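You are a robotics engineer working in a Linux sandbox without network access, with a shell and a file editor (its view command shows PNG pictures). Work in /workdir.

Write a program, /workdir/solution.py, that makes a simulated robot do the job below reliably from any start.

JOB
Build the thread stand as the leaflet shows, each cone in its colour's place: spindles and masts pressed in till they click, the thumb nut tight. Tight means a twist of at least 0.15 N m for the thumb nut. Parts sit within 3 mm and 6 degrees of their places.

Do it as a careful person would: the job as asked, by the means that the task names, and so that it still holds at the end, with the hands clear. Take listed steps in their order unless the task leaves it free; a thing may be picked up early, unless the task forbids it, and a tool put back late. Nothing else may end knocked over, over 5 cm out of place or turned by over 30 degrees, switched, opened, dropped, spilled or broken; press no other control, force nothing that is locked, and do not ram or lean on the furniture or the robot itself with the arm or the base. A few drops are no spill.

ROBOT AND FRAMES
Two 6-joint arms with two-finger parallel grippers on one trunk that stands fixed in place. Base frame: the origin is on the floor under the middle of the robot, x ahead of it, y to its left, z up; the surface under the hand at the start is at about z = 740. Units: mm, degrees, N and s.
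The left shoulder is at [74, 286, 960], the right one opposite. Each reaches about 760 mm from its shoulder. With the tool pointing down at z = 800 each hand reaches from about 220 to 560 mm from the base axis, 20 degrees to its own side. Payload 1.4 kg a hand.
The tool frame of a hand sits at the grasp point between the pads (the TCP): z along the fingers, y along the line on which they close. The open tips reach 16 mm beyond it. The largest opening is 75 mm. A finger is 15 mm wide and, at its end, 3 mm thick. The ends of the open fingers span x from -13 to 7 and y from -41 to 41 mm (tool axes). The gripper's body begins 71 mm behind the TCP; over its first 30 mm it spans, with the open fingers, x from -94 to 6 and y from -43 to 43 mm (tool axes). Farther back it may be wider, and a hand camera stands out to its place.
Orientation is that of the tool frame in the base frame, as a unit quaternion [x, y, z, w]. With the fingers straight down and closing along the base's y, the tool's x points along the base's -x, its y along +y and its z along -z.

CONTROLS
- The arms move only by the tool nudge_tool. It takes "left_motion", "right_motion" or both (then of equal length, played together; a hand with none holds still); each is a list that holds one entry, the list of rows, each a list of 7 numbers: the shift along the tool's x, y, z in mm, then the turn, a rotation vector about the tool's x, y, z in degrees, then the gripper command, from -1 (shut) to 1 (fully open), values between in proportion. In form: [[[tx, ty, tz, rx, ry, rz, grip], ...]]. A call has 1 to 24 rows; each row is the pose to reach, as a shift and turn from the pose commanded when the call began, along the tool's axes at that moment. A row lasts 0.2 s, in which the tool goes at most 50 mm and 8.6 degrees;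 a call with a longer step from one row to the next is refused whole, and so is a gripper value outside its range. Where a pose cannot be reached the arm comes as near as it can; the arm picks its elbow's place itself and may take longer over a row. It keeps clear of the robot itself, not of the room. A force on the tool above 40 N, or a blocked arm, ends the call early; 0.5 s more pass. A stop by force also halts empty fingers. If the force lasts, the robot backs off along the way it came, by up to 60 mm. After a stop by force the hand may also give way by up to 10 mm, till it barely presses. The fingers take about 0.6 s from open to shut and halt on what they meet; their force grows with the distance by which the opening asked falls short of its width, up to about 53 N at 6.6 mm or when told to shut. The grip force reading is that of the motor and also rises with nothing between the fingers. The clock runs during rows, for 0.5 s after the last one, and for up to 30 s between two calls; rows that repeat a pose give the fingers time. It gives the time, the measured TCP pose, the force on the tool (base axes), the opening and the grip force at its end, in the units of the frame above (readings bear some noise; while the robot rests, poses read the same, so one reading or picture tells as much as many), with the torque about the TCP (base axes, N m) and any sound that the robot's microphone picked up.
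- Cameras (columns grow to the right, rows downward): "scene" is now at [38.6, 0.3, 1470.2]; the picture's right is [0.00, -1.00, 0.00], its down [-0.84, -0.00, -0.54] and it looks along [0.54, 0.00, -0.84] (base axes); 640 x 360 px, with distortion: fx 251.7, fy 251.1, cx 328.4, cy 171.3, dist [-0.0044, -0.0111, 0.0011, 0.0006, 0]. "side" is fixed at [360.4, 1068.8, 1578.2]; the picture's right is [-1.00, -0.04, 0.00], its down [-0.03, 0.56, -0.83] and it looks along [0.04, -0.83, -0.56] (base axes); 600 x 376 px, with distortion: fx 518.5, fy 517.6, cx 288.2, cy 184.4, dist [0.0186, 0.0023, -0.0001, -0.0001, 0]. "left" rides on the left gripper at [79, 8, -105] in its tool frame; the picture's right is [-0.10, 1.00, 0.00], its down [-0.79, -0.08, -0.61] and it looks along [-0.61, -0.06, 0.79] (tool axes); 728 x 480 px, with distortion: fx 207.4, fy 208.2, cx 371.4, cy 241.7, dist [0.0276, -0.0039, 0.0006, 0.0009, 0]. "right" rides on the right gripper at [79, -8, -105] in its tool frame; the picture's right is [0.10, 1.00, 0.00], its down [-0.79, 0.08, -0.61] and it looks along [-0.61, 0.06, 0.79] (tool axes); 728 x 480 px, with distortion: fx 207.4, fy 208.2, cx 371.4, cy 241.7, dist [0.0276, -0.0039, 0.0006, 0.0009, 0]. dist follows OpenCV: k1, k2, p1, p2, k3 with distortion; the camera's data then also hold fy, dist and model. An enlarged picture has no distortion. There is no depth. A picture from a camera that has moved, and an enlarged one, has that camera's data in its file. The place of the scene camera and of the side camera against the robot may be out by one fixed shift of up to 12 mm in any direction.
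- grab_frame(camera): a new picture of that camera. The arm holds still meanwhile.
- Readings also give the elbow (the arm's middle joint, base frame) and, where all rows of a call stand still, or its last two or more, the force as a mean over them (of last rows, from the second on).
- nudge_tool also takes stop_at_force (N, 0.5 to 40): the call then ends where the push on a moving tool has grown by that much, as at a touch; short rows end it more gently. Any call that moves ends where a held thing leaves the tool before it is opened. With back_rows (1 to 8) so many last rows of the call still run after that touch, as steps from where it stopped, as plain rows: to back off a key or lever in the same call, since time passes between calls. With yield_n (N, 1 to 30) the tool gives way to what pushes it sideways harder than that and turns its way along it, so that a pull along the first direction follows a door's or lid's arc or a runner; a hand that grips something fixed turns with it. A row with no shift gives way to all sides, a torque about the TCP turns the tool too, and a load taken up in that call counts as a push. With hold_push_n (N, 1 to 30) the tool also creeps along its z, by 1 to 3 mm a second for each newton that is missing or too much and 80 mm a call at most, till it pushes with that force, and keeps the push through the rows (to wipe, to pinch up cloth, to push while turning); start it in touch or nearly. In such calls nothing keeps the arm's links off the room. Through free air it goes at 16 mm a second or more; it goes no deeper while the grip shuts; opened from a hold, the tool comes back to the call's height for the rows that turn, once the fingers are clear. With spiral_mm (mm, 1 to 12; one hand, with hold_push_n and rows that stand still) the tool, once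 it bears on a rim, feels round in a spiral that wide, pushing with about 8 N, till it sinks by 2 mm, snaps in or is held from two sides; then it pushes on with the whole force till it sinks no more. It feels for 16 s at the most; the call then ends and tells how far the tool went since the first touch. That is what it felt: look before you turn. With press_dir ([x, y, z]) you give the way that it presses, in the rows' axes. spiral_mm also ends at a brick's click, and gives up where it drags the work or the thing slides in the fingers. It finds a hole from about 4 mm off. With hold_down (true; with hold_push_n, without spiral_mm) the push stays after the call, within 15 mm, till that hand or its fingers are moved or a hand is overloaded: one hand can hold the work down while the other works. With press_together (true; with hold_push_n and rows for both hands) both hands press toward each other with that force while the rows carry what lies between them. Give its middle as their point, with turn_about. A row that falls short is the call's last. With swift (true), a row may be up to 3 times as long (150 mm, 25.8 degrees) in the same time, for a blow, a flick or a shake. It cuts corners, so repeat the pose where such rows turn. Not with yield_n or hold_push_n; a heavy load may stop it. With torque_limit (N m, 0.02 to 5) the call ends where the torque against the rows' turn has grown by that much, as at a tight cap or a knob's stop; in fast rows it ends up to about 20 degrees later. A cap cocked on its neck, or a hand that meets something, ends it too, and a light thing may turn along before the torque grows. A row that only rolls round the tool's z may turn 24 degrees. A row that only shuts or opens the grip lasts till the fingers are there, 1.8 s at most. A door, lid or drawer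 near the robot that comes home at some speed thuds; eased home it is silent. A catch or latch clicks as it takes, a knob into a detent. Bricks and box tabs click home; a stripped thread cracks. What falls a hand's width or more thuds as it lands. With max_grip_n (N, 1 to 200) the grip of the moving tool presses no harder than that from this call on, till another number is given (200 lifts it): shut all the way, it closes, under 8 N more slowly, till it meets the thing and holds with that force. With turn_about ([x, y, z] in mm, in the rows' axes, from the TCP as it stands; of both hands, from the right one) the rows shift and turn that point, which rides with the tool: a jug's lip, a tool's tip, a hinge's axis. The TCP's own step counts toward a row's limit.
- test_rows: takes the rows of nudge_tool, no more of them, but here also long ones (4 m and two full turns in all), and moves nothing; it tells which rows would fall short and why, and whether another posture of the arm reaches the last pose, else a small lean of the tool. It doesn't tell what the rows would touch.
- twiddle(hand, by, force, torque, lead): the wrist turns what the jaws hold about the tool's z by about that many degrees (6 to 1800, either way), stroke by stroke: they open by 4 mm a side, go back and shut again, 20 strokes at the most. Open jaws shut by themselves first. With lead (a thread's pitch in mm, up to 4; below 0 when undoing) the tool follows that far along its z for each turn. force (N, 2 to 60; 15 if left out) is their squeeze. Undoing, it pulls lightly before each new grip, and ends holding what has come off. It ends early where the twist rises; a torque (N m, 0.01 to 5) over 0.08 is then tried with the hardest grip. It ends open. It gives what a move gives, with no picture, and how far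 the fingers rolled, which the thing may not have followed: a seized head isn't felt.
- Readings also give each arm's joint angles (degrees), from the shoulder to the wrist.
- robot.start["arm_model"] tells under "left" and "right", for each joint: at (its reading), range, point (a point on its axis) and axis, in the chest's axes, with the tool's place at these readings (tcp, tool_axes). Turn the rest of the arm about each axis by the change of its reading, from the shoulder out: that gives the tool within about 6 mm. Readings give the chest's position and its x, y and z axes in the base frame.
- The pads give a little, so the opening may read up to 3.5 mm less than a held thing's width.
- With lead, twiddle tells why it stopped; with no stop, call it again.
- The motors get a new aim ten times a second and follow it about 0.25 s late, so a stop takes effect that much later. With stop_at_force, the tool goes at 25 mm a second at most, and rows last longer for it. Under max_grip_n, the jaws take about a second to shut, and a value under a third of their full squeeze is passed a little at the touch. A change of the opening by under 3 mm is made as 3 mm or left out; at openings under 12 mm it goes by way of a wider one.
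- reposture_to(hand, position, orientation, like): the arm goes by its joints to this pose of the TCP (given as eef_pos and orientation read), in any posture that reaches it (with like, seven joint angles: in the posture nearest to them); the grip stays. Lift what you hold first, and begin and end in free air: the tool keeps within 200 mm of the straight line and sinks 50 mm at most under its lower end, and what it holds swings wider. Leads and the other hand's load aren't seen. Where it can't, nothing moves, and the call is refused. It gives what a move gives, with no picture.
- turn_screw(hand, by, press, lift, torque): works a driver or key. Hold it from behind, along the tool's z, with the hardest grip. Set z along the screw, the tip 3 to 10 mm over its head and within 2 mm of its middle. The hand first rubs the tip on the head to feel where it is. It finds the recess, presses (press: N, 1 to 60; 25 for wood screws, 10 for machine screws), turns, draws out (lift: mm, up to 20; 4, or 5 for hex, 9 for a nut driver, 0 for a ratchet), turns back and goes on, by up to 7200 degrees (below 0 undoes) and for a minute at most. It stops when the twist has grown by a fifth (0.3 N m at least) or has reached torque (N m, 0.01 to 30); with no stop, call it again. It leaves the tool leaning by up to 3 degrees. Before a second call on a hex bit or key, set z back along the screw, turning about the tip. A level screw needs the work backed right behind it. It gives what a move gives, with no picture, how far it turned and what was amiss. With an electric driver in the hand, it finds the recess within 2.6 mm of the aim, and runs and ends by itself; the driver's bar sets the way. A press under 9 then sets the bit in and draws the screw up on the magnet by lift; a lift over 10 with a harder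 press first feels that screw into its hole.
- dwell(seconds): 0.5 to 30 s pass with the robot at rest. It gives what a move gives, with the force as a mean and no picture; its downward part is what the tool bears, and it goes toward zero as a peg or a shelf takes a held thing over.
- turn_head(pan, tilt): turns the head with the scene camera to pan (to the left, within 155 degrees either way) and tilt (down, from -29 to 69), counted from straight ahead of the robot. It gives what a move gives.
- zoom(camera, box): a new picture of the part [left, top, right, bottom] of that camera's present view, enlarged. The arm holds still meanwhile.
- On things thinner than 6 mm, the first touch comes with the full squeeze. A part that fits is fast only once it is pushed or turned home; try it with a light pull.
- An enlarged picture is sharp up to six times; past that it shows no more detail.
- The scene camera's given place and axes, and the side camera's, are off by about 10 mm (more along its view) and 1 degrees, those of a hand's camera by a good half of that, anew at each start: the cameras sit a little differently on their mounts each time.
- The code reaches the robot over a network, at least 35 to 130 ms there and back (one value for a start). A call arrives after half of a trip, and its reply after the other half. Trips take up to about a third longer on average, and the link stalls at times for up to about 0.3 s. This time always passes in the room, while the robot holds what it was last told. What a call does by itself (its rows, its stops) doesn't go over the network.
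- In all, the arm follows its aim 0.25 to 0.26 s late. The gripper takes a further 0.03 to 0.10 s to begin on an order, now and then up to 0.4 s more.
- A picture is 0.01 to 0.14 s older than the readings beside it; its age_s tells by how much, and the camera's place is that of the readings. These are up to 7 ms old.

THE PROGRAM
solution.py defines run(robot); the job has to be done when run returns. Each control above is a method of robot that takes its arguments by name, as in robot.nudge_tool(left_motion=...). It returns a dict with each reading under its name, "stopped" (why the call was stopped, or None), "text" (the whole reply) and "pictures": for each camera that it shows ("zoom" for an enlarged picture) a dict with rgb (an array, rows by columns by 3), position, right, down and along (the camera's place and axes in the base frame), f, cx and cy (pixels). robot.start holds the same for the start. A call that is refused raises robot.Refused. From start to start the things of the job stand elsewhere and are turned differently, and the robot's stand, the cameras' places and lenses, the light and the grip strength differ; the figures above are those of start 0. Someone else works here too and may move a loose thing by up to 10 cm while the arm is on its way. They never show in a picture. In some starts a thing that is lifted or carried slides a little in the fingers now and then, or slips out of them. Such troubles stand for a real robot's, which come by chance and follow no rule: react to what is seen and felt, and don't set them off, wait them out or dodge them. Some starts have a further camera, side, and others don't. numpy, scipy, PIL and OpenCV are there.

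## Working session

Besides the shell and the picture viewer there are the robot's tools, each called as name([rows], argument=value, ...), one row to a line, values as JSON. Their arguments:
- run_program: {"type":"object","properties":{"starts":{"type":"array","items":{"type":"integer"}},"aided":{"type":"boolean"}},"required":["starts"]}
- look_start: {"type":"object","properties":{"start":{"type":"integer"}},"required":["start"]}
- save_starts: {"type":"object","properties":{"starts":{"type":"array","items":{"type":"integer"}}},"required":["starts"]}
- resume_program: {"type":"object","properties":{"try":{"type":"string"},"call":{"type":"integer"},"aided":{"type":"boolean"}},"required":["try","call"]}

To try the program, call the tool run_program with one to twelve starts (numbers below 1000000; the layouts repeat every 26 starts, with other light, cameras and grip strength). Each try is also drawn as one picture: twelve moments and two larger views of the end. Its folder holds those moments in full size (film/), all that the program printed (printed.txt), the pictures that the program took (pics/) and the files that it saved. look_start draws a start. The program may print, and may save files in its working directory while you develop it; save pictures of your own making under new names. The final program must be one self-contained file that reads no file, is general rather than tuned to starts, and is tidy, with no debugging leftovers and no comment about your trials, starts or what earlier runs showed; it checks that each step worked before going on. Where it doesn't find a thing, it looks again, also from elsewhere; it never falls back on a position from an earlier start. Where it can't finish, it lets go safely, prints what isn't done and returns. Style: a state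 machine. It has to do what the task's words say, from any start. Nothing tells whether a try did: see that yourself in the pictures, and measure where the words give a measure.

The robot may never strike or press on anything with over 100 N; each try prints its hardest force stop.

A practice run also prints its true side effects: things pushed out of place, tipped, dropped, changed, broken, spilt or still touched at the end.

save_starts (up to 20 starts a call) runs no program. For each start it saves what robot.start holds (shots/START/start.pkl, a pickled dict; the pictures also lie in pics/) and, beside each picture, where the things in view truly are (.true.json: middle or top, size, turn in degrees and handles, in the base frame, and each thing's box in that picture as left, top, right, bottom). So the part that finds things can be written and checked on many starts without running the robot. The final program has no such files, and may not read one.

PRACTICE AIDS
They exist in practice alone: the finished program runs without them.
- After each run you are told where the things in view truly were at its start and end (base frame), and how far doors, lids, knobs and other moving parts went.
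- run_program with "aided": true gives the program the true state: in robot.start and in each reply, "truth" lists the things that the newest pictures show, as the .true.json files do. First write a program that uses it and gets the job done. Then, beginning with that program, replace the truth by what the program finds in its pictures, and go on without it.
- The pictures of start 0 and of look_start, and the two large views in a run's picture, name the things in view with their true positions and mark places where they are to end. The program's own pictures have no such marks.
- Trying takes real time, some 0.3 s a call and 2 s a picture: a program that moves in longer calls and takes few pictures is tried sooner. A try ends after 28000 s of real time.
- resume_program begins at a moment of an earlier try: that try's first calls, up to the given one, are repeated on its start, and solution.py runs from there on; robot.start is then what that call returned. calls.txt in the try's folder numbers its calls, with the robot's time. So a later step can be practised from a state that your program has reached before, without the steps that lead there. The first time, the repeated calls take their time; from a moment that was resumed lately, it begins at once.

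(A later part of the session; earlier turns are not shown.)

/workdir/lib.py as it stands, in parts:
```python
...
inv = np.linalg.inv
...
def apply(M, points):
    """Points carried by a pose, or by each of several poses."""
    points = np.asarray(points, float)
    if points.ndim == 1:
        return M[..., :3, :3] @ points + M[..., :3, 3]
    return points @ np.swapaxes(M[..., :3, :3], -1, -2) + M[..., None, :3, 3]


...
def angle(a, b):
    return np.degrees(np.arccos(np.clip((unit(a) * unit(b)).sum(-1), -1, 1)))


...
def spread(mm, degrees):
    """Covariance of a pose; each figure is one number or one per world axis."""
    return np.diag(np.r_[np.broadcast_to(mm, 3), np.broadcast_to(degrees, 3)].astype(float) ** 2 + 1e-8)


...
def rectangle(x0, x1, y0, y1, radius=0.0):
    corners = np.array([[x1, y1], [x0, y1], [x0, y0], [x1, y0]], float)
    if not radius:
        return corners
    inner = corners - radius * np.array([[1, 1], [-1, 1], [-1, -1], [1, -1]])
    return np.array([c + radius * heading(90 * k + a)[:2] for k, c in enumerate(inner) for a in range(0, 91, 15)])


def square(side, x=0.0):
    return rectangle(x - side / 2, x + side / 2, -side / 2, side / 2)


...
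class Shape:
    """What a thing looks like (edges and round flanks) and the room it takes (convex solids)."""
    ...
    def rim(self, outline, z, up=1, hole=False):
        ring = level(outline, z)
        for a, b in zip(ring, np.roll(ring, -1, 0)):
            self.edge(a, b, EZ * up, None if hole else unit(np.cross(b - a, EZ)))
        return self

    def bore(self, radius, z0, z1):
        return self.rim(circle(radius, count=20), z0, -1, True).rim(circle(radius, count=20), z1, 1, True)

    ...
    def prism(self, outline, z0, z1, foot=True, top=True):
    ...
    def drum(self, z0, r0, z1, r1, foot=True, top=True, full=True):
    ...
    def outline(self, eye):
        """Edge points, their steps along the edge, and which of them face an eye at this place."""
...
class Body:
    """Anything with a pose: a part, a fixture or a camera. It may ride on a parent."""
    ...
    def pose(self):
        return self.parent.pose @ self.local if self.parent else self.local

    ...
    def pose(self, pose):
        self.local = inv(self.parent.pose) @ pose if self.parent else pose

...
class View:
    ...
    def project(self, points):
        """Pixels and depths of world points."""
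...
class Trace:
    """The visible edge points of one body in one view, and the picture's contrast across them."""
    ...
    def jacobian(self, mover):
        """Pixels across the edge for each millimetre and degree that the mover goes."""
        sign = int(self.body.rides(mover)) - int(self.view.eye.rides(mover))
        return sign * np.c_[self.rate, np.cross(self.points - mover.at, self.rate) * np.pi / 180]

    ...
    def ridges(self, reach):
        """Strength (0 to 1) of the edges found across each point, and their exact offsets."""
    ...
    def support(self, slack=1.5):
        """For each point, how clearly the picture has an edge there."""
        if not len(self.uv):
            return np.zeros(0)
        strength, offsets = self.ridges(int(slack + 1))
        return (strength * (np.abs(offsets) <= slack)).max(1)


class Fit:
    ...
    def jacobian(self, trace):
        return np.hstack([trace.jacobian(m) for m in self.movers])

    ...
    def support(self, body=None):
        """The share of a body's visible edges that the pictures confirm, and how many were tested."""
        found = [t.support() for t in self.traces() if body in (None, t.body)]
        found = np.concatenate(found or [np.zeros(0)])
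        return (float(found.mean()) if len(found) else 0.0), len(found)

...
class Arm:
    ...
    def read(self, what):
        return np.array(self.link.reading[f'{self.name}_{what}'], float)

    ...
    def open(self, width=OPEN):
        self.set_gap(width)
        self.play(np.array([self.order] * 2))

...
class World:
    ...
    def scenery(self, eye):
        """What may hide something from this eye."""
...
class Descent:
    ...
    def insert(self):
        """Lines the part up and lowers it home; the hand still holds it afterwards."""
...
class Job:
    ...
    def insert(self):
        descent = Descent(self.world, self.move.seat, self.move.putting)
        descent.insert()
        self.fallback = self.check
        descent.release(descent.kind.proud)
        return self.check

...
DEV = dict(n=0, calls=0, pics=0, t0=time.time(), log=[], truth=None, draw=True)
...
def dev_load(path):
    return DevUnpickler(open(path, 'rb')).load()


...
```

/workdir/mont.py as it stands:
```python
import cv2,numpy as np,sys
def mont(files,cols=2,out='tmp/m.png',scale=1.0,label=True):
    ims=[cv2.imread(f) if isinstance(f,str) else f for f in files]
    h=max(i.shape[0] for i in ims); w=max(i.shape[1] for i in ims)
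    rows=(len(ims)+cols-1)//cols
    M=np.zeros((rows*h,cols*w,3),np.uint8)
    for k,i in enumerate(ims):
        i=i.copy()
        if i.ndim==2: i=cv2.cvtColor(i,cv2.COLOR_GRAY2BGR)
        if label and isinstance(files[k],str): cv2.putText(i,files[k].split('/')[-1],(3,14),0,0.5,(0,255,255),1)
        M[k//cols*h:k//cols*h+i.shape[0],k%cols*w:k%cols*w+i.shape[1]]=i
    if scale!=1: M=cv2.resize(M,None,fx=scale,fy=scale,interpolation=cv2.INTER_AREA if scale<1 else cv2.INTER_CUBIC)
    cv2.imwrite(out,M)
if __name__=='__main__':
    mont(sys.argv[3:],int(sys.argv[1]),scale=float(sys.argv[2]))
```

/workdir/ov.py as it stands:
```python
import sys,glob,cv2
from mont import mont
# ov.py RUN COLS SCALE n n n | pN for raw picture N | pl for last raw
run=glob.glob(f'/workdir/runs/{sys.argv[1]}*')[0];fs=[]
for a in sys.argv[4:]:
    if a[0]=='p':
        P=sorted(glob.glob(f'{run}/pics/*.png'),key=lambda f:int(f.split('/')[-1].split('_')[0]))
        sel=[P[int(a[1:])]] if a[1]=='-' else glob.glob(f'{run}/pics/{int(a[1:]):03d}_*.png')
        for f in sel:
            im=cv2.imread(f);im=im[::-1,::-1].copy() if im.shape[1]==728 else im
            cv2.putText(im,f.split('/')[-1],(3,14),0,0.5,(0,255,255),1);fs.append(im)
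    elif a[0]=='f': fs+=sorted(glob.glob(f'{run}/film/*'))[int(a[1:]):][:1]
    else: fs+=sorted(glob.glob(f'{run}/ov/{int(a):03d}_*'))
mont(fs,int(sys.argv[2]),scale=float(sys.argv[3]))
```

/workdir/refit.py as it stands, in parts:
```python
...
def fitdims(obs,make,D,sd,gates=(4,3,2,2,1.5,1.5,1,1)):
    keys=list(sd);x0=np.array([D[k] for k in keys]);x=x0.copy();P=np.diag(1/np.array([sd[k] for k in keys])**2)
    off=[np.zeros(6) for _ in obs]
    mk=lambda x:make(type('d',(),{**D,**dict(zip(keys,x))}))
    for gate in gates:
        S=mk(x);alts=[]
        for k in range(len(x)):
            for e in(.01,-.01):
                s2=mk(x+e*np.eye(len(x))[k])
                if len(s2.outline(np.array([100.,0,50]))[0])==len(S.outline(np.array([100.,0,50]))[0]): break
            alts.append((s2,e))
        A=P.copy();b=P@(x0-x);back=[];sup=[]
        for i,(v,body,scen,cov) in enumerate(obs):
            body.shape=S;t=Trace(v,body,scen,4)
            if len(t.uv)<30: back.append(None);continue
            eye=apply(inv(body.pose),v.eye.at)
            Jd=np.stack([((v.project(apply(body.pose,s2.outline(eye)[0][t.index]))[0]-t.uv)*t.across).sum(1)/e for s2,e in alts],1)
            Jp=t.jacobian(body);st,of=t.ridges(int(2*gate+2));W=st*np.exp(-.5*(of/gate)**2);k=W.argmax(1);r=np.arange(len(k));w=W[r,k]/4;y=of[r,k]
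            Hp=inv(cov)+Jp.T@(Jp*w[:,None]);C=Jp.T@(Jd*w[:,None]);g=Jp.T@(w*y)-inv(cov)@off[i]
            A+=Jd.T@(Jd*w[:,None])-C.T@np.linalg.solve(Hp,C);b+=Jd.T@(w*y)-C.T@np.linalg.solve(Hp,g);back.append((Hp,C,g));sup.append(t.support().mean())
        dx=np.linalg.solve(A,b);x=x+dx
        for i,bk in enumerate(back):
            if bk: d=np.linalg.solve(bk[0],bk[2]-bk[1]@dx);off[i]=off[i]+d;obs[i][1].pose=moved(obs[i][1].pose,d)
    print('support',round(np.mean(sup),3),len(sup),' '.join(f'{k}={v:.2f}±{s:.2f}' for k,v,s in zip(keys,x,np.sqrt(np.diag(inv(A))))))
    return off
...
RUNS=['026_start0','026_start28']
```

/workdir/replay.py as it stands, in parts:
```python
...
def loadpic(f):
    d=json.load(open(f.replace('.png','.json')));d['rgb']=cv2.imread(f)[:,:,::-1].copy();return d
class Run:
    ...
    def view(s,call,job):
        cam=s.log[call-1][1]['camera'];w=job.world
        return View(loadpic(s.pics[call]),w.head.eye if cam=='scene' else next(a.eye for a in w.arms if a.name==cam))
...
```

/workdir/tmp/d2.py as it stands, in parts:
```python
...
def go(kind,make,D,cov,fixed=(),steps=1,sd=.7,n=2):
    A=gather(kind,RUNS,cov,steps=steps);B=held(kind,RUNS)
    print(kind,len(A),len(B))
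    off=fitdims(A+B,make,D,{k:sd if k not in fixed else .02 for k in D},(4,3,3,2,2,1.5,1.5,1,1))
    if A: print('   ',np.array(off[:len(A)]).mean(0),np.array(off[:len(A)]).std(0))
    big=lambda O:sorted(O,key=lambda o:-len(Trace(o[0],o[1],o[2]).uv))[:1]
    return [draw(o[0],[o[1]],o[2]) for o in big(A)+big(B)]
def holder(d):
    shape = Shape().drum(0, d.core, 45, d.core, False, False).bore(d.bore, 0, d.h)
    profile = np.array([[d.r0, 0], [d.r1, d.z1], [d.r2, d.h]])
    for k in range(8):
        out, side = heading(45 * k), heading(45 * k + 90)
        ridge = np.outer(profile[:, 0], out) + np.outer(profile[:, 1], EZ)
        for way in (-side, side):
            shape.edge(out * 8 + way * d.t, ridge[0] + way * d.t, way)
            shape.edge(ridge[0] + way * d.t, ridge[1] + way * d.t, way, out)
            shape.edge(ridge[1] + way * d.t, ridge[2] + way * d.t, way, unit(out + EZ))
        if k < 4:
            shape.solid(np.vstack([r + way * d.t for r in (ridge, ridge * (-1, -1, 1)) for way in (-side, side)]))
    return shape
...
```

View /workdir/tmp/m.png

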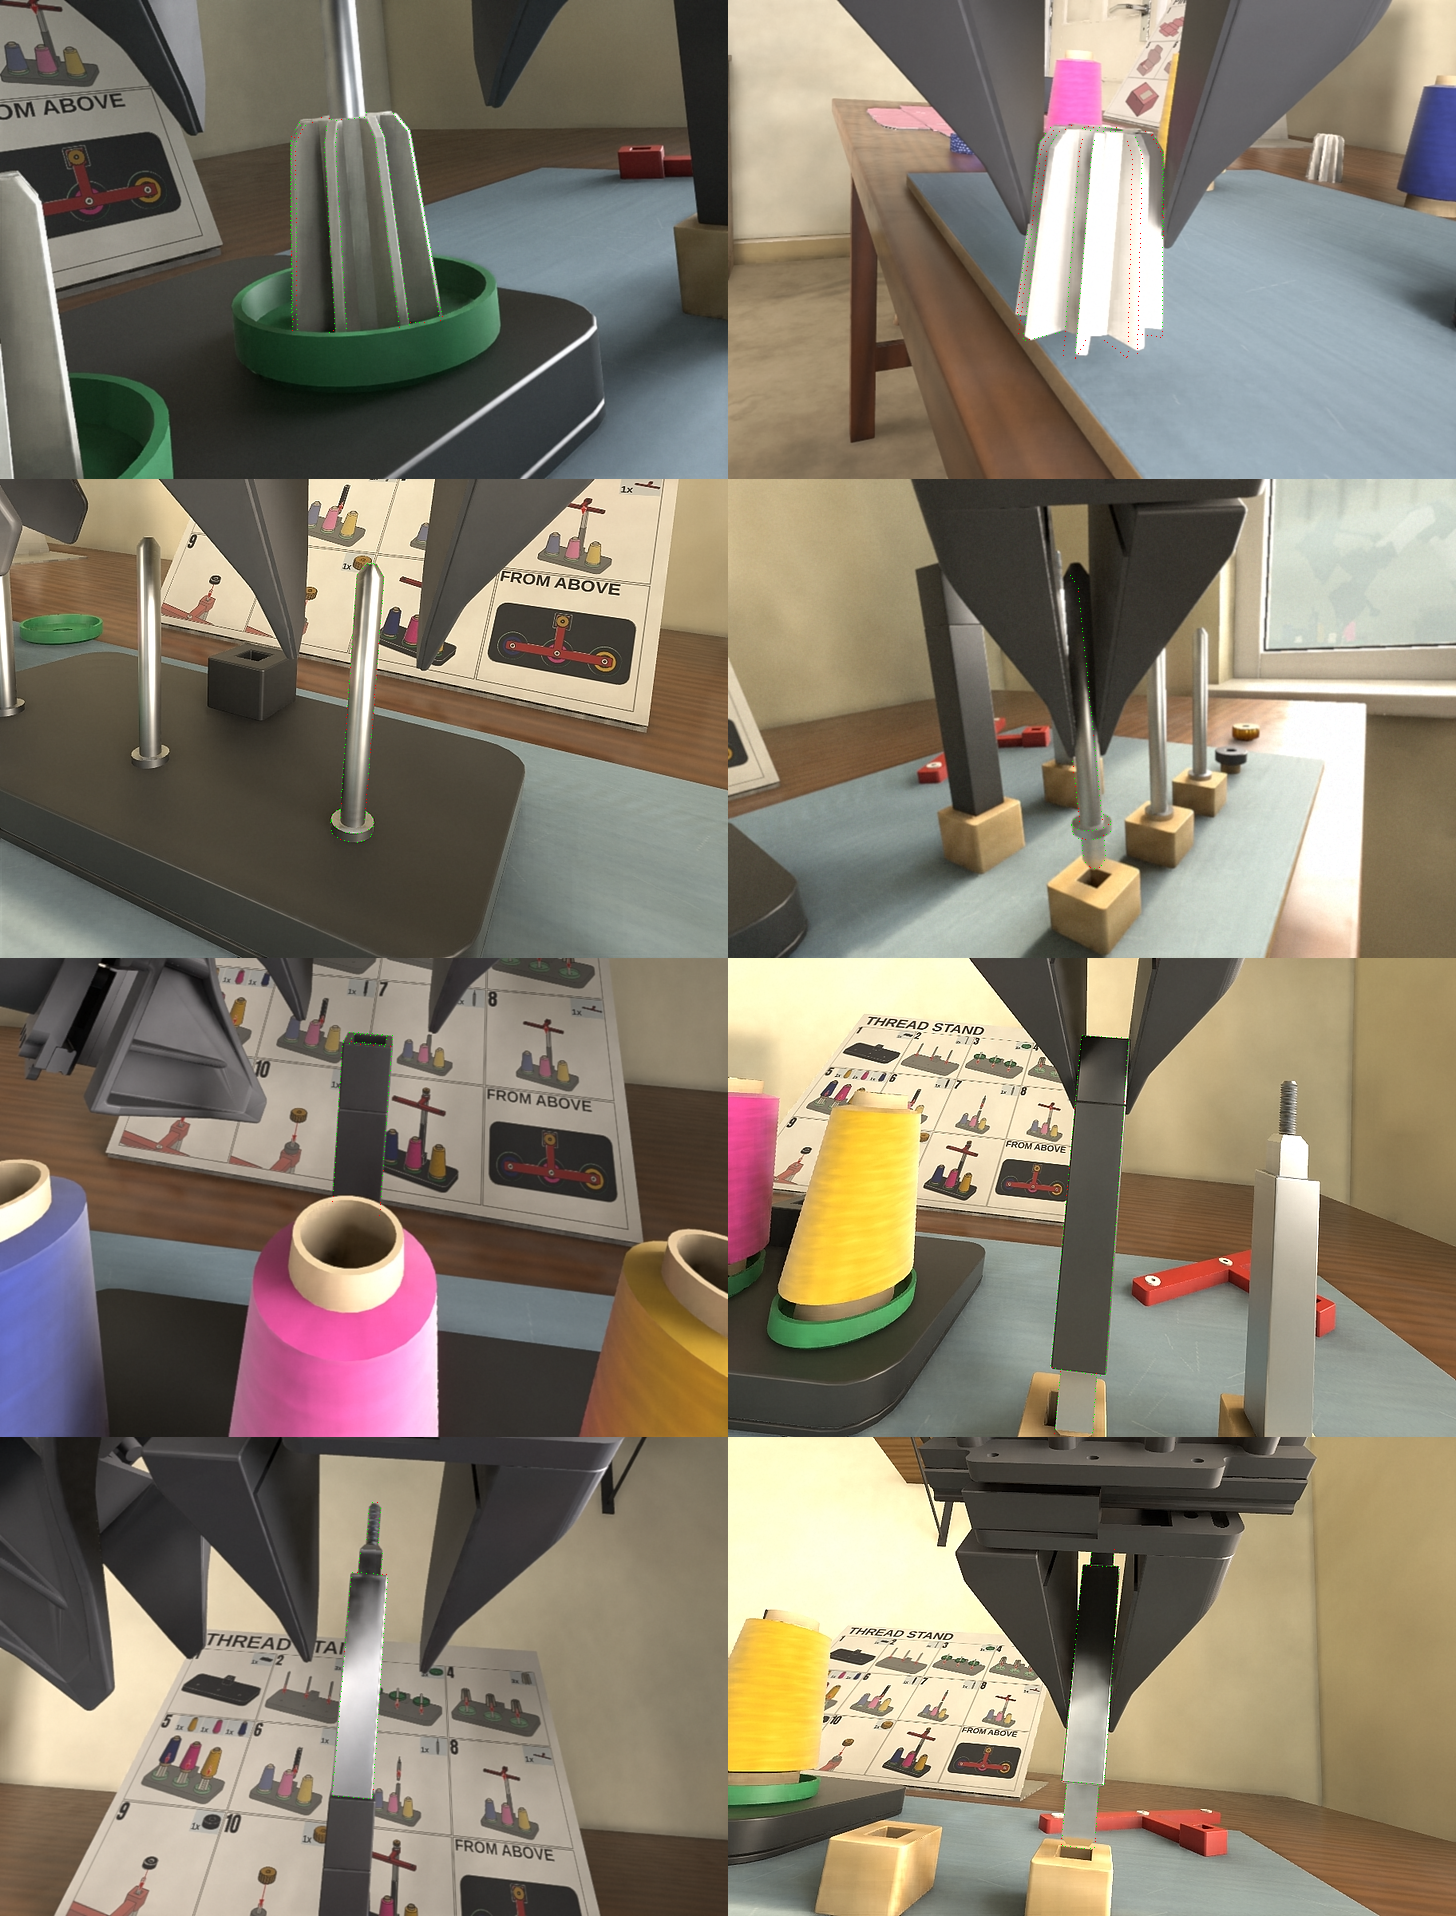

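```bash
cd /workdir; python3 - <<'E'
s=open('tmp/d2.py').read()
s=s[:s.index('def holder')]+'''
def guide(d):
    shape = Shape().prism(square(d.hub), 0, d.h).rim(square(d.hole), d.h, hole=True)
    shape.prism(rectangle(d.x0, d.x1, -d.l, d.l), d.zb, d.zt).prism(rectangle(-60, -10, -d.w, d.w), d.zb, d.zs)
    return shape
I=go('guide',guide,dict(hub=23.5,h=15.8,hole=10.8,x0=-76.,x1=-58.,l=97.8,zb=0.,zt=9.8,w=7.6,zs=9.8),spread((1,1,1.5),(2,4,3)),steps=3)
I+=go('collar',lambda d:Shape().drum(d.z0, d.r, d.z1, d.r).bore(d.b, 0, 8),dict(z0=.3,r=11.,z1=7.7,b=3.7),spread((1,1,2),(2,2,.01)),steps=0)
I+=go('nut',lambda d:Shape().drum(0, d.r0, d.z0, d.r0, top=False).drum(d.z0, d.r, d.h, d.r).bore(d.b, 0, d.h+.2),dict(r0=7.5,z0=3.7,r=12.3,h=14.,b=3.2),spread((1,1,8),(2,2,.01)),steps=0)
mont(I,2,scale=1)
'''
open('tmp/d3.py','w').write(s)
E
python3 tmp/d3.py;  awk '/^\[779\] MOVE/,/^\[897\]/' runs/026_start0/say.txt | grep -v STATE | cut -c1-180 | head -120
```

```text
guide 8 3
support 0.657 11 hub=23.66±0.13 h=16.27±0.31 hole=11.87±0.43 x0=-75.77±0.39 x1=-57.66±0.41 l=97.33±0.45 zb=-0.12±0.33 zt=9.81±0.33 w=7.55±0.07 zs=10.50±0.34
    [ 0.38 -0.26  1.    0.58 -2.11 -0.02] [0.58 0.39 0.88 1.14 3.72 2.38]
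collar 1 3
support 0.739 4 z0=0.26±0.12 r=10.89±0.14 z1=7.60±0.05 b=3.86±0.11
    [ 0.23 -0.41  0.91  1.11  0.64 -0.  ] [0. 0. 0. 0. 0. 0.]
nut 1 6
support 0.73 7 r0=7.20±0.13 z0=3.06±0.07 r=12.06±0.09 h=13.86±0.12 b=3.31±0.09
    [-0.2  -0.36  0.37  1.95 -2.97  0.  ] [0. 0. 0. 0. 0. 0.]
[779] MOVE collar [ 401.75 -474.54  757.  ] 0 r p45 az-20 d0 $1.1 -> seat r p45 az4 d0 $2.0
[781] fit322 locate sup 0.96/87 lens[-0.1 0.2 0.0 -0.0 0.0 0.1] base[0.0 0.0 0.0 0.0 0.0 0.0]
[781] fit323 collar sup 0.80/122 collar[1.9 -0.6 -0.7 -0.2 -1.4 0.0]
[781] grip collar r p45 az-20 d0 $1.1 shift [ 1.56 -0.56 -0.89 -0.19 -1.42  0.02]
[784] gap 19.6 miss [-1.06  0.33 -0.66  0.15  0.33  0.05]
[786] fit324 collar sup 0.88/92 collar[-0.3 0.3 0.0 -0.3 -0.2 0.0]
[786] in hand True [-0.68 -0.02 -0.64  0.44  0.51  0.04] 19.6
[790] fit325 locate sup 0.84/700 lens[-0.3 -0.1 0.3 0.0 0.0 0.0] lens[0.5 0.4 -0.1 0.1 -0.1 0.0] base[-0.4 3.4 -0.0 -0.0 0.0 -3.1]
[790] fit326 collar sup 0.86/129 collar[-2.0 -0.5 0.5 -0.5 0.5 0.1]
[794] aligned [ 4.88  1.25 -8.81  0.63 -0.56 -0.05] [-0.22 -0.4  24.18  0.15  0.08 22.92]
[795] glided [ 1.06  0.85 20.37  0.1  -0.12 23.09]
[796] push 0.9 17.4 0.0 [ 1.73  0.82 19.59  0.11 -0.6  23.11] [1.  1.4 2.6]
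[797] push 1.5 19.6 2.0 [ 1.6   0.9  19.44 -0.01 -0.24 23.24] [-1.9 -0.7  1.3]
[798] push 1.5 19.4 3.5 [ 2.99  0.63 19.26 -0.03  0.25 23.3 ] [-2.6 -1.1  0.2]
[799] push 1.5 19.3 5.0 [ 3.03  0.08 18.88 -0.18  0.47 23.18] [-1.5 -2.1  1.5]
[800] TROUBLE Setback('the collar does not go into its place')
[803] fit327 collar sup 0.87/92 collar[1.8 0.4 -0.4 0.2 -0.4 0.5]
[803] in hand True [-0.41 -0.36 -0.7   0.45  0.54  0.41] 19.6
[806] fit328 locate sup 0.68/723 lens[-0.3 0.9 -0.4 -0.0 0.1 0.1] lens[0.0 -1.0 0.2 -0.1 0.0 -0.1] base[-0.5 3.9 0.0 -0.0 -0.0 0.2]
[806] fit329 collar sup 0.75/132 collar[-0.2 -0.1 0.1 -0.1 0.0 0.1]
[811] aligned [-1.12  5.45 -5.83  0.29 -0.02  0.21] [ 0.15 -0.38 24.27  0.04 -0.01 24.03]
[812] glided [ 0.54  0.39 20.06  0.04 -0.05 24.08]
[813] push 0.9 17.1 0.0 [ 0.17  0.13 19.65  0.07 -0.31 24.03] [1.2 1.4 2.6]
[814] push 1.5 19.6 2.0 [ 1.59 -0.78 19.12 -0.18 -0.08 23.8 ] [-2.6 -1.1 -0.1]
[815] push 1.5 19.1 3.5 [ 2.07 -0.7  19.32  0.01  0.27 24.04] [-2.5 -1.2  2.2]
[816] push 1.5 19.3 5.0 [ 5.08 -0.61 18.8  -0.19 -0.18 23.98] [-7.5 -4.3 -1.9]
[817] TROUBLE Setback('the collar does not go into its place')
[820] fit330 collar sup 0.94/91 collar[0.5 0.1 -0.1 0.2 -0.2 0.1]
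[820] in hand True [-0.61 -0.33 -0.64  0.32  0.67  0.12] 19.6
[824] fit331 locate sup 0.79/405 lens[-0.1 -0.5 0.7 -0.2 -0.1 -0.1] lens[0.0 0.3 0.8 0.1 -0.2 -0.0] base[0.4 -5.9 -0.0 0.0 0.0 0.8]
[824] fit332 collar sup 0.73/138 collar[-2.3 0.1 0.6 0.5 0.8 0.2]
[829] aligned [ 2.31 -5.6  -4.86 -0.18 -1.1  -0.51] [ 0.27 -1.5  23.   -0.24  0.14 18.91]
[831] fit333 locate sup 0.80/458 lens[-0.1 -0.3 0.0 -0.0 0.0 -0.1] lens[0.1 0.5 0.2 0.1 -0.1 0.0] base[1.4 -2.6 -0.0 0.0 0.0 0.9]
[831] fit334 collar sup 0.79/137 collar[-1.0 -0.2 0.4 -0.5 1.9 -0.4]
[834] aligned [ 1.58 -0.65  0.24  0.76 -1.96  0.37] [ 0.21  0.2  24.48  0.15 -0.14 18.01]
[835] glided [-0.4   0.49 19.65  0.07 -0.19 18.01]
[836] push 0.9 16.7 0.0 [-0.54 -0.96 10.84 -0.25  0.62 17.95] [ 1.   0.3 -0.2]
[837] push 0.9 3.0 0.0 [-0.15 -0.37  4.05 -0.17 -0.07 17.95] [1.1 1.8 1.7]
[838] push 0.9 3.0 0.0 [-0.06 -0.25  3.88 -0.11 -0.11 17.9 ] [0.8 0.1 1.5]
[842] fit335 locate sup 0.63/205 lens[-0.0 -0.1 0.0 -0.0 -0.0 -0.0] base[0.2 1.4 -0.0 0.0 0.0 0.7]
[842] fit336 collar sup 0.67/110 collar[-0.1 0.9 -0.4 -0.3 -2.4 -0.0]
[842] fit337 collar sup 0.56/110 collar[0.9 1.0 -0.7 -1.0 -2.4 -0.0]
[842] SEATED collar True [-0.29 -1.37  2.61] 2.4 1402.6
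[843] glance 
[843] MOVE nut [ 395.64 -207.    748.98] 0 r p45 az30 d0 $1.2 -> seat r p45 az23 d0 $1.0
[844] TROUBLE Setback('no free way for the right arm')
[846] glance 
[846] MOVE nut [ 395.64 -207.    748.98] 0 r p45 az30 d0 $1.2 -> seat r p45 az23 d0 $1.0
[848] fit338 locate sup 0.79/149 lens[-0.2 -0.2 -0.1 -0.1 0.0 -0.0] base[0.3 0.9 0.0 0.0 -0.0 -1.8]
[848] fit339 nut sup 0.57/138 nut[0.2 -0.7 -0.1 -0.5 0.8 0.0]
[848] fit340 nut sup 0.58/137 nut[-4.0 -3.0 1.6 -1.0 1.3 0.1]
[848] grip nut r p45 az30 d0 $1.2 shift [ 0.49 -0.59  0.04 -0.51  0.86  0.04]
[850] gap 22.4 miss [ 0.79  0.71  0.04 -0.31 -0.27  0.05]
[852] fit341 nut sup 0.62/117 nut[-1.8 -1.1 0.3 0.1 -0.4 -0.2]
[852] fit342 nut sup 0.60/115 nut[-1.5 -0.9 0.3 0.2 -0.3 -0.4]
[852] in hand True [ 2.8   1.63 -0.25 -0.45  0.14  0.23] 22.4
[852] TROUBLE Setback('no free way for the right arm')
[854] fit343 nut sup 0.63/114 nut[-0.2 -0.1 0.0 0.0 0.1 -0.0]
[854] fit344 nut sup 0.59/115 nut[-0.2 -0.1 0.1 -0.0 0.1 0.9]
[854] in hand True [ 2.96  1.75 -0.3  -0.46  0.04  0.26] 22.4
[859] fit345 locate sup 0.74/528 lens[0.7 -0.2 0.6 -0.1 -0.2 0.1] lens[-0.0 -0.4 1.5 0.1 -0.2 -0.1] base[-0.3 0.3 -0.0 -0.0 -0.0 0.1]
[859] fit346 nut sup 0.58/174 nut[2.0 0.6 -0.5 -1.3 -0.4 -0.4]
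[859] fit347 nut sup 0.52/173 nut[2.0 0.5 -0.5 -2.1 -0.9 -0.7]
[864] aligned [ 1.46 -0.79 -7.7   1.12  0.08 -0.58] [ 0.37  0.08 15.64 -0.17  0.02 -9.11]
[865] glided [ 1.02  0.48 14.06  0.25 -0.48 -9.13]
[866] push 0.9 11.1 0.0 [ 0.3   0.18 14.14  0.14 -0.23 -8.89] [-0.3  0.2  0.8]
[867] push 1.5 14.1 2.0 [ 0.34 -0.71 13.85  0.05  0.49 -8.97] [-3.6 -0.6 -0.4]
[868] push 1.5 13.8 3.5 [ 1.53 -2.03 13.06 -0.39  0.62 -8.95] [-0.1 -0.7  2.8]
[869] push 1.5 13.1 5.0 [ 0.87 -2.57  7.81 -0.97  1.15 -8.8 ] [-2.6 -1.  -1.2]
[870] push 0.9 7.3 0.0 [-0.06 -2.12  7.95 -0.26  0.12 -8.99] [1.5 0.4 1.1]
[874] fit348 locate sup 0.78/177 lens[-0.3 0.3 0.3 0.1 0.0 0.0] base[0.2 -0.3 -0.0 0.0 0.0 -0.0]
[874] fit349 nut sup 0.54/141 nut[-0.6 -3.0 2.6 -0.4 -0.1 -0.1]
[874] fit350 nut sup 0.54/141 nut[-1.1 -3.2 2.8 -0.5 0.2 -1.6]
[874] SEATED nut True [-0.75 -2.68  8.6 ] 0.4 1479.0
[874] TROUBLE Setback('the nut does not sit in its place')
[876] glance nut0.53/67
[876] MOVE nut [ 580.23 -106.58 1026.62] 0 r p38 az22 d0 $0.8 -> seat r p37 az22 d0 $1.0
[878] fit351 locate sup 0.65/178 lens[0.1 -0.2 0.4 0.0 -0.1 -0.1] base[-0.0 0.2 -0.0 -0.0 -0.0 0.1]
[878] fit352 nut sup 0.60/136 nut[-0.9 0.8 -0.3 -0.3 0.6 -0.3]
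[878] fit353 nut sup 0.61/136 nut[-0.8 0.9 -0.3 -0.2 0.6 -0.8]
[878] grip nut r p38 az22 d0 $0.8 shift [-0.72  0.92 -0.21 -0.27  0.61 -0.29]
[880] gap 22.4 miss [ 2.    0.67 -1.66 -0.09  0.01 -0.28]
[882] fit354 nut sup 0.52/120 nut[-2.8 -1.2 0.4 2.7 -5.0 0.2]
[882] fit355 nut sup 0.70/116 nut[-2.0 -0.9 -0.4 1.2 -2.4 1.1]
[882] in hand True [ 4.65  2.04 -1.08 -1.36  2.37 -0.41] 22.4
[885] fit356 locate sup 0.72/557 lens[-0.2 0.2 0.1 -0.0 0.0 0.0] lens[-0.0 -0.3 0.4 -0.0 -0.1 -0.1] base[0.2 0.1 -0.0 -0.0 0.0 0.0]
[885] fit357 nut sup 0.69/157 nut[4.3 1.0 -0.5 0.0 -0.2 -0.2]
[886] aligned [-3.14  0.84 -2.52  0.54 -0.62  0.11] [ -0.08  -0.02  15.92   0.13  -0.22 -20.06]
[887] glided [ -0.25  -0.18  13.69   0.24  -0.31 -20.07]
[888] push 0.9 10.7 0.0 [ -1.2   -0.68  11.74  -0.33   0.13 -19.82] [-0.4 -0.3 -0.2]
[889] push 1.5 11.7 2.0 [ -0.02  -1.84   7.44  -0.5    0.73 -20.02] [-2.1 -0.9 -0.8]
[890] push 0.9 6.9 0.0 [ -1.11  -0.73   7.7   -0.44   0.25 -20.12] [1.7 0.2 0.6]
[894] fit358 locate sup 0.73/174 lens[0.0 0.0 0.3 0.0 -0.1 -0.0] base[-0.0 -0.0 -0.0 0.0 -0.0 0.0]
[894] fit359 nut sup 0.60/137 nut[-0.8 -1.6 2.3 -0.1 0.7 -0.0]
[894] fit360 nut sup 0.30/140 nut[1.0 -1.5 3.4 -0.0 -5.2 0.4]
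[894] SEATED nut True [-0.8  -1.57  8.3 ] 0.7 1507.7
[894] TROUBLE Setback('the nut does not sit in its place')
[896] glance 
[896] MOVE nut [ 580.31 -105.14 1026.32] 1 r p38 az22 d0 $0.8 -> seat r p37 az22 d0 $1.0
[898] fit361 locate sup 0.65/164 lens[-0.3 0.7 0.3 0.1 -0.0 0.1] base[0.2 -0.5 -0.0 0.0 0.0 -0.1]
[898] fit362 nut sup 0.61/138 nut[1.3 -0.4 -0.5 -0.1 -0.3 -0.2]
[898] fit363 nut sup 0.62/138 nut[1.6 -0.3 -0.6 -0.1 -0.2 4.4]
[898] grip nut r p38 az22 d0 $0.8 shift [ 1.23 -0.33 -0.5  -0.09 -0.3  -0.18]
[900] gap 23.5 miss [ 1.86  0.36 -0.22  0.13 -0.03  0.41]
[902] fit364 nut sup 0.65/119 nut[-1.5 -1.0 -0.2 0.5 -2.7 0.1]
[902] fit365 nut sup 0.50/127 nut[-4.7 -3.1 0.8 0.2 -5.7 -0.6]
[902] in hand True [ 3.98  1.81  0.31 -0.31  2.72  0.33] 22.6
[905] fit366 locate sup 0.73/557 lens[0.0 -0.1 0.1 -0.0 0.0 -0.0] lens[-0.2 0.1 0.5 0.0 -0.1 0.0] base[0.2 0.1 -0.0 -0.0 0.0 0.1]
[905] fit367 nut sup 0.66/174 nut[3.2 1.4 -0.4 0.0 -0.2 0.1]
[905] fit368 nut sup 0.66/172 nut[3.2 1.4 -0.4 -0.1 -0.1 0.2]
[908] aligned [-1.32 -0.35 -2.99  0.32 -0.36 -0.12] [ -0.15  -0.16  15.02   0.11   0.25 -19.97]
[909] glided [  0.95   0.51  14.29   0.35  -0.46 -19.93]
[910] push 0.9 11.3 0.0 [  0.88   0.59  13.99   0.28  -0.42 -19.84] [0.9 0.1 2.4]
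[911] push 1.5 14.0 2.0 [  0.93   0.26  13.64  -0.07  -0.12 -19.83] [-3.  -1.5  1.2]
[912] push 1.5 13.6 3.5 [  0.17  -1.22   7.77  -0.85   1.29 -19.87] [-3.2 -1.5 -1.1]
[913] push 0.9 7.3 0.0 [ -0.77  -0.19   7.88  -0.07   0.1  -19.98] [ 1.8 -0.1  0.9]
[917] fit369 locate sup 0.75/181 lens[0.1 -0.2 0.2 -0.0 -0.0 -0.1] base[-0.1 0.2 -0.0 -0.0 -0.0 0.1]
[917] fit370 nut sup 0.58/138 nut[-1.0 -0.6 2.4 -0.0 0.6 0.0]
[917] fit371 nut sup 0.28/137 nut[-0.2 -0.5 0.2 -0.2 0.7 -0.9]
[917] SEATED nut True [-0.93 -0.89  8.38] 0.6 1543.4
```

View /workdir/tmp/m.png

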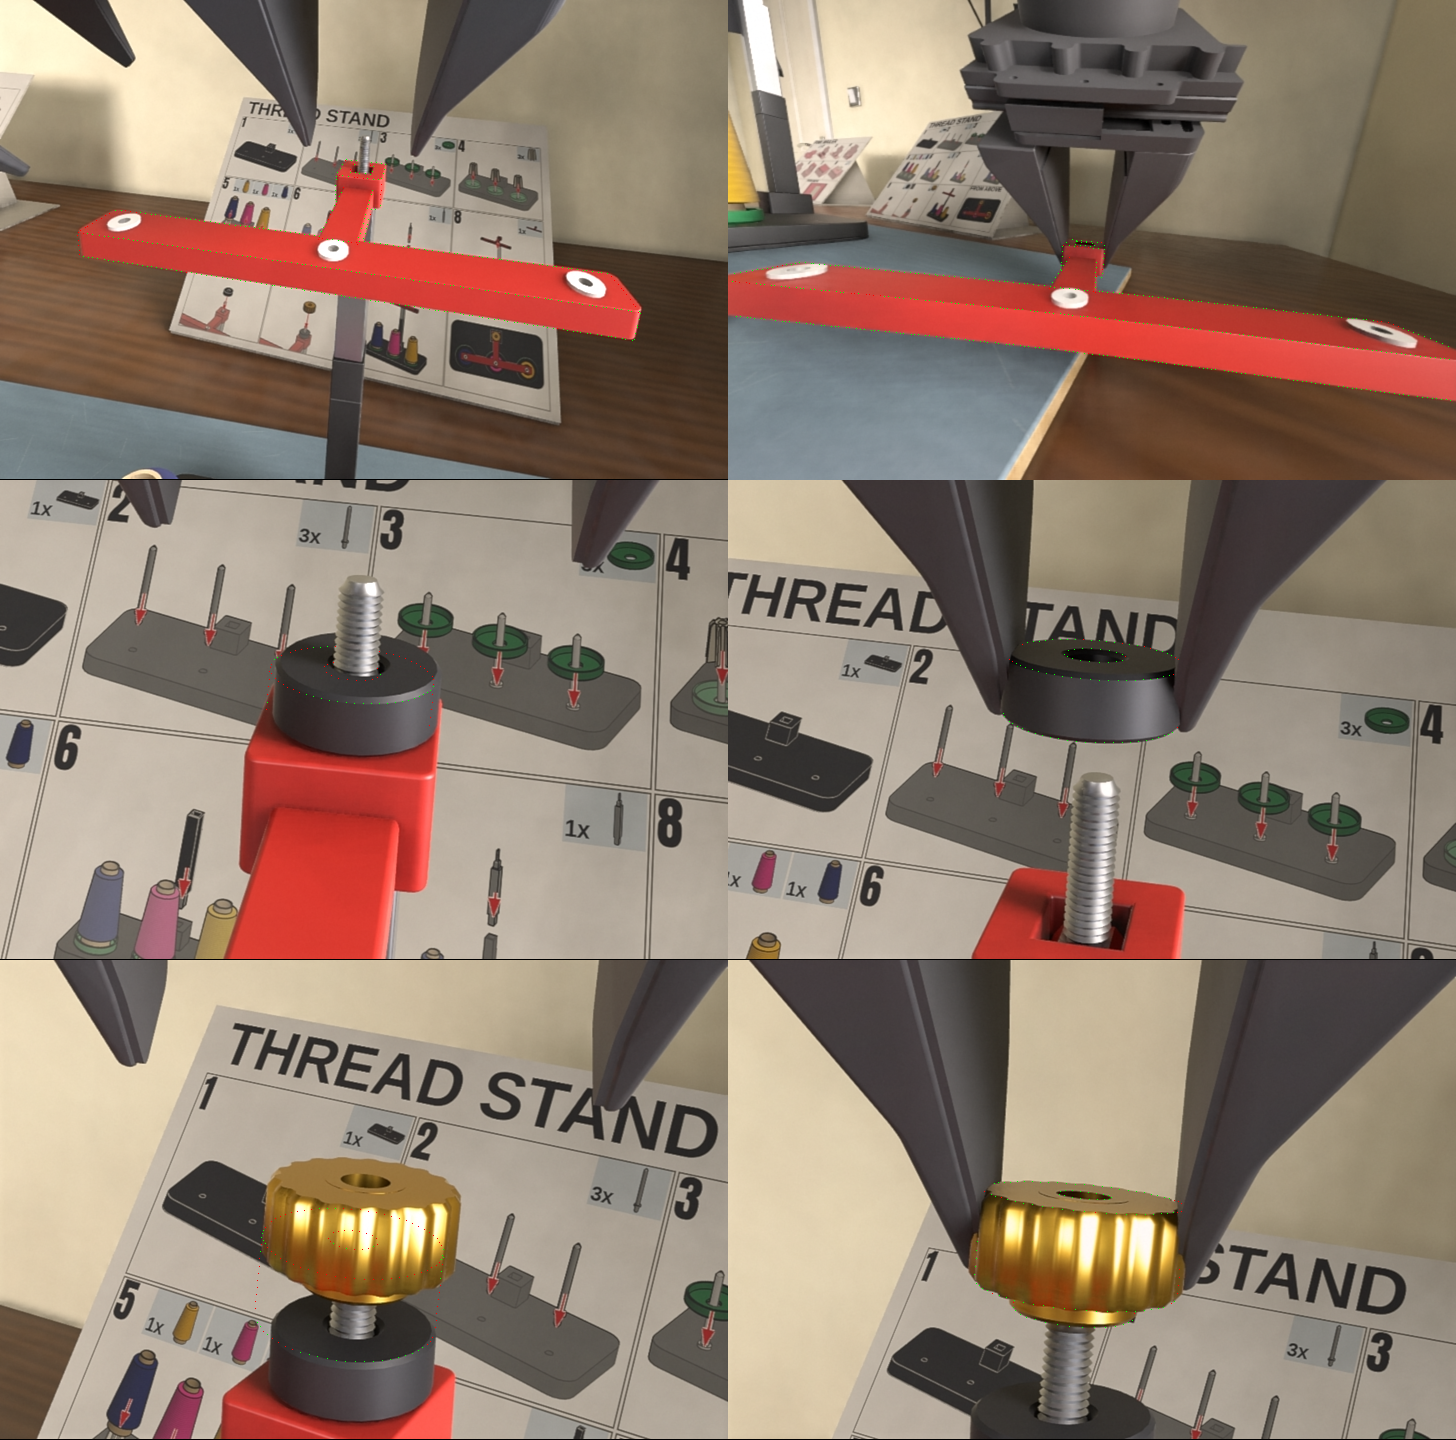

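```bash
cd /workdir; python3 ov.py 026_start0 2 1 325 328 333
```

```text
(no output)
```

View /workdir/tmp/m.png

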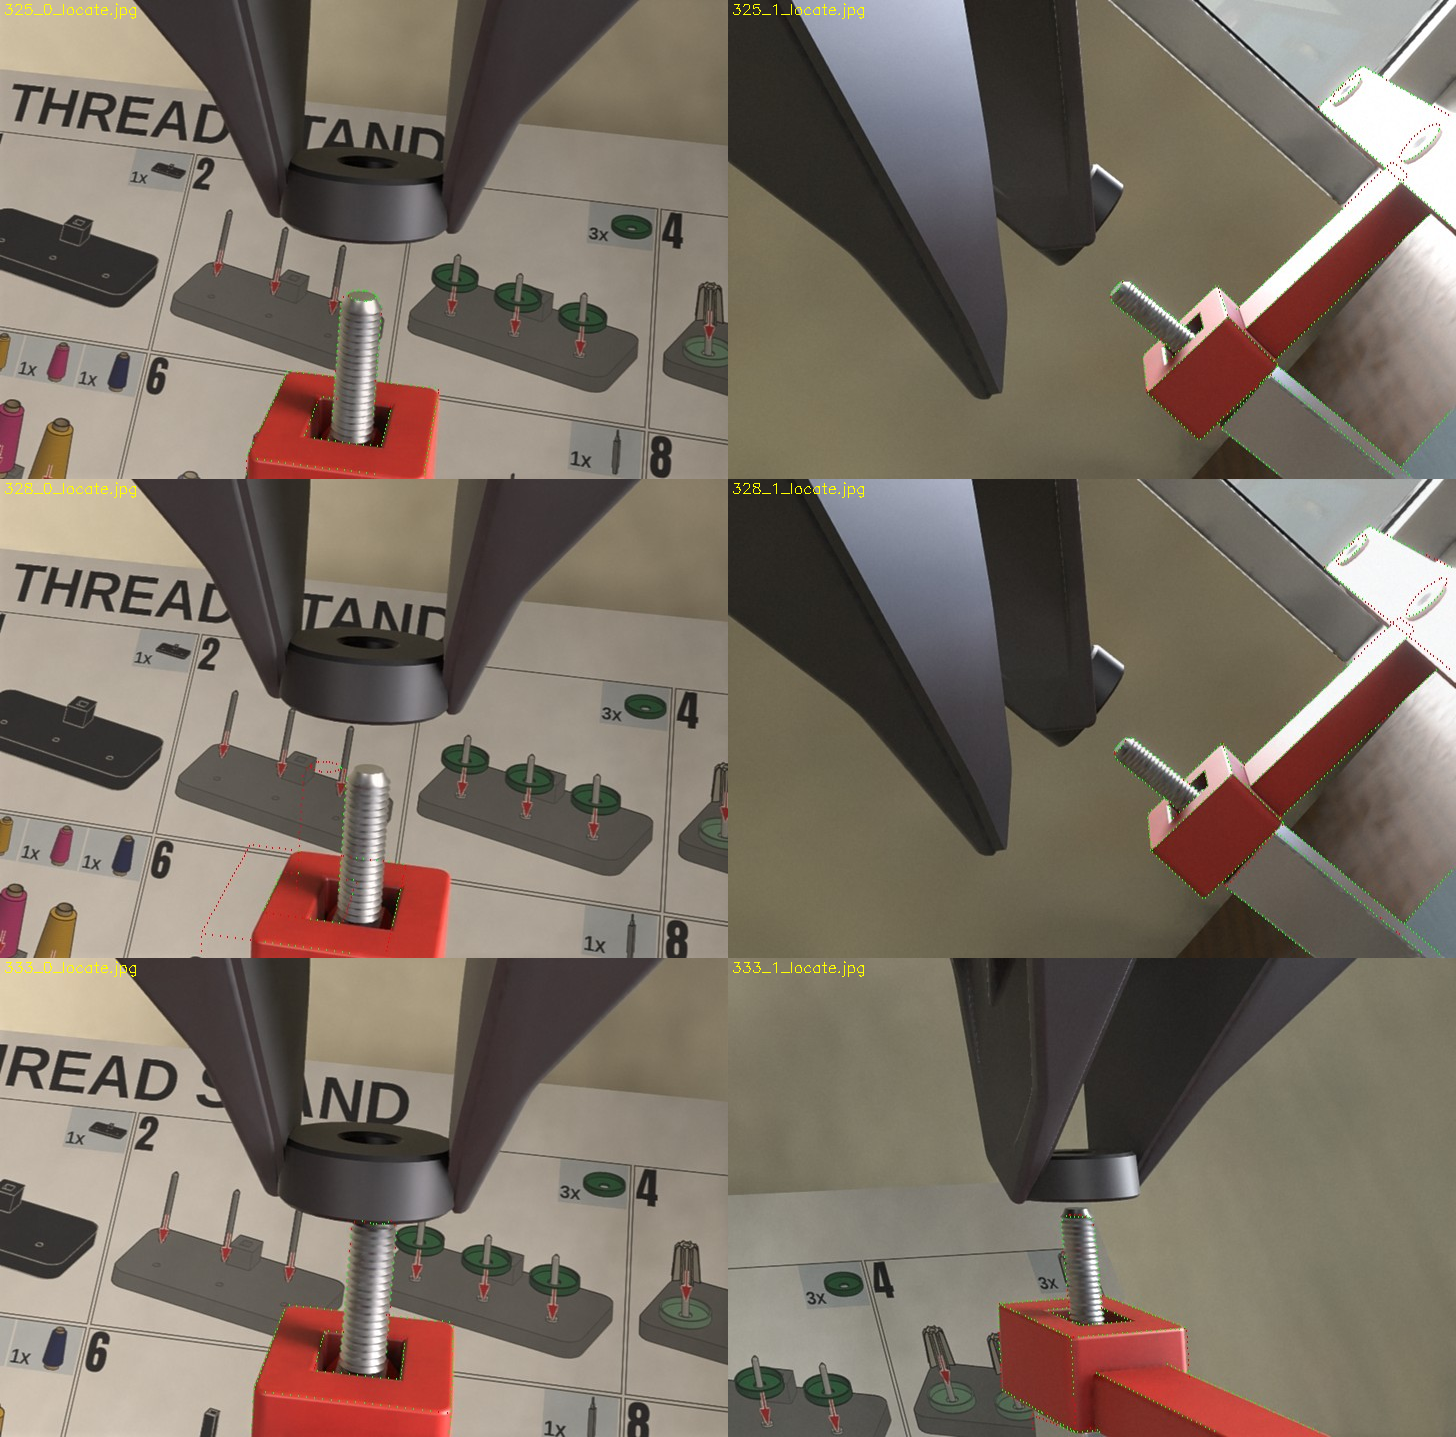

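```bash
cd /workdir; cp lib.py tmp/lib026.py; cat >> replay.py <<'E'
class Tape:
    """plays back a run's replies"""
    class Refused(Exception): pass
    def __init__(s,r,k): s.r,s.k=r,k
    def __getattr__(s,control):
        def f(**a):
            c,args,rep,_=s.r.log[s.k];s.k+=1
            if c!=control: raise KeyboardInterrupt
            rep=dict(rep)
            if s.k in s.r.pics: rep['pictures']={'zoom' if c=='zoom' else args['camera']:loadpic(s.r.pics[s.k])}
            return rep
        return f
def freeze(b): return Body(b.kind,b.pose.copy(),shape=b.shape)
def sights(r,state='insert'):
    out=[];orig=lib.measure
    def hook(world,views,part,doubts):
        ok=orig(world,views,part,doubts);V=[]
        for v in views:
            v2=copy.copy(v);v2.eye=freeze(v.eye);V.append((v2,[freeze(b) for b in world.scenery(v.eye) if b is not part]))
        out.append((part.kind,V,part.pose.copy(),DEV['robot'].k));return ok
    lib.measure=hook
    for c,n,f in r.cks:
        if n==state:
            DEV['robot']=Tape(r,c);j=dev_load(f)[0]
            try: getattr(j,state)()
            except (Setback,KeyboardInterrupt) as e: pass
    lib.measure=orig
    return out
E
python3 - <<'E'
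import re
s=open('refit.py').read()
# several views per observation
s=s.replace('''        for i,(v,body,scen,cov) in enumerate(obs):
            body.shape=S;t=Trace(v,body,scen,4)
            if len(t.uv)<30: back.append(None);continue
            eye=apply(inv(body.pose),v.eye.at)
            Jd=np.stack([((v.project(apply(body.pose,s2.outline(eye)[0][t.index]))[0]-t.uv)*t.across).sum(1)/e for s2,e in alts],1)
            Jp=t.jacobian(body);st,of=t.ridges(int(2*gate+2));''','''        for i,(V,body,scen,cov) in enumerate(obs):
            body.shape=S;T=[Trace(v,body,sc,4) for v,sc in (V if isinstance(V,list) else [(V,scen)])];T=[t for t in T if len(t.uv)]
            if sum(len(t.uv) for t in T)<30: back.append(None);continue
            Jd=np.vstack([np.stack([((t.view.project(apply(body.pose,s2.outline(apply(inv(body.pose),t.view.eye.at))[0][t.index]))[0]-t.uv)*t.across).sum(1)/e for s2,e in alts],1) for t in T])
            Jp=np.vstack([t.jacobian(body) for t in T]);st,of=(np.vstack(z) for z in zip(*[t.ridges(int(2*gate+2)) for t in T]));t=T[0];''')
open('refit.py','w').write(s)
E
cat > tmp/d4.py <<'E'
import sys;sys.path.insert(0,'/workdir')
from refit import *
O=[o for p in RUNS for o in sights(Run(p)) if len(o[1])==2]
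pickle.dump(O,open('tmp/two.pkl','wb'))
for k,V,P,c in O:
    b=Body(k,P);print(k,c,[(len(t.uv),t.support().mean().round(2)) for t in (Trace(v,b,s) for v,s in V)],angle(*[P[:3,3]-v.eye.at for v,s in V]).round())
E
time python3 tmp/d4.py
```

```text
spindle 58 [(102, np.float32(0.68)), (72, np.float32(0.78))] 88.0
spindle 104 [(88, np.float32(0.87)), (80, np.float32(0.72))] 86.0
spindle 147 [(68, np.float32(0.75)), (79, np.float32(0.57))] 88.0
holder 480 [(372, np.float32(0.77)), (226, np.float32(0.67))] 83.0
holder 503 [(377, np.float32(0.52)), (234, np.float32(0.84))] 83.0
holder 531 [(381, np.float32(0.86)), (320, np.float32(0.59))] 95.0
black mast 673 [(104, np.float32(0.85)), (141, np.float32(0.82))] 86.0
black mast 680 [(109, np.float32(0.73)), (201, np.float32(0.95))] 81.0
silver mast 710 [(114, np.float32(0.8)), (125, np.float32(0.63))] 90.0
guide 740 [(568, np.float32(0.81)), (326, np.float32(0.82))] 83.0
collar 790 [(92, np.float32(0.82)), (37, np.float32(0.96))] 85.0
collar 806 [(92, np.float32(0.89)), (40, np.float32(0.42))] 84.0
collar 824 [(95, np.float32(0.77)), (43, np.float32(0.67))] 39.0
collar 831 [(94, np.float32(0.78)), (43, np.float32(0.81))] 38.0
nut 859 [(107, np.float32(0.59)), (67, np.float32(0.55))] 83.0
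nut 885 [(104, np.float32(0.74)), (53, np.float32(0.58))] 69.0
nut 905 [(108, np.float32(0.75)), (66, np.float32(0.52))] 81.0
nut 928 [(105, np.float32(0.75)), (66, np.float32(0.51))] 70.0
nut 949 [(113, np.float32(0.75)), (60, np.float32(0.51))] 81.0
spindle 56 [(100, np.float32(0.86)), (74, np.float32(0.79))] 71.0
spindle 111 [(81, np.float32(0.65)), (81, np.float32(0.67))] 74.0
holder 268 [(368, np.float32(0.81)), (223, np.float32(0.6))] 85.0
holder 291 [(372, np.float32(0.81)), (248, np.float32(0.74))] 84.0
holder 316 [(362, np.float32(0.67)), (293, np.float32(0.71))] 98.0
real	0m54.496s
user	1m10.405s
sys	0m0.770s
```

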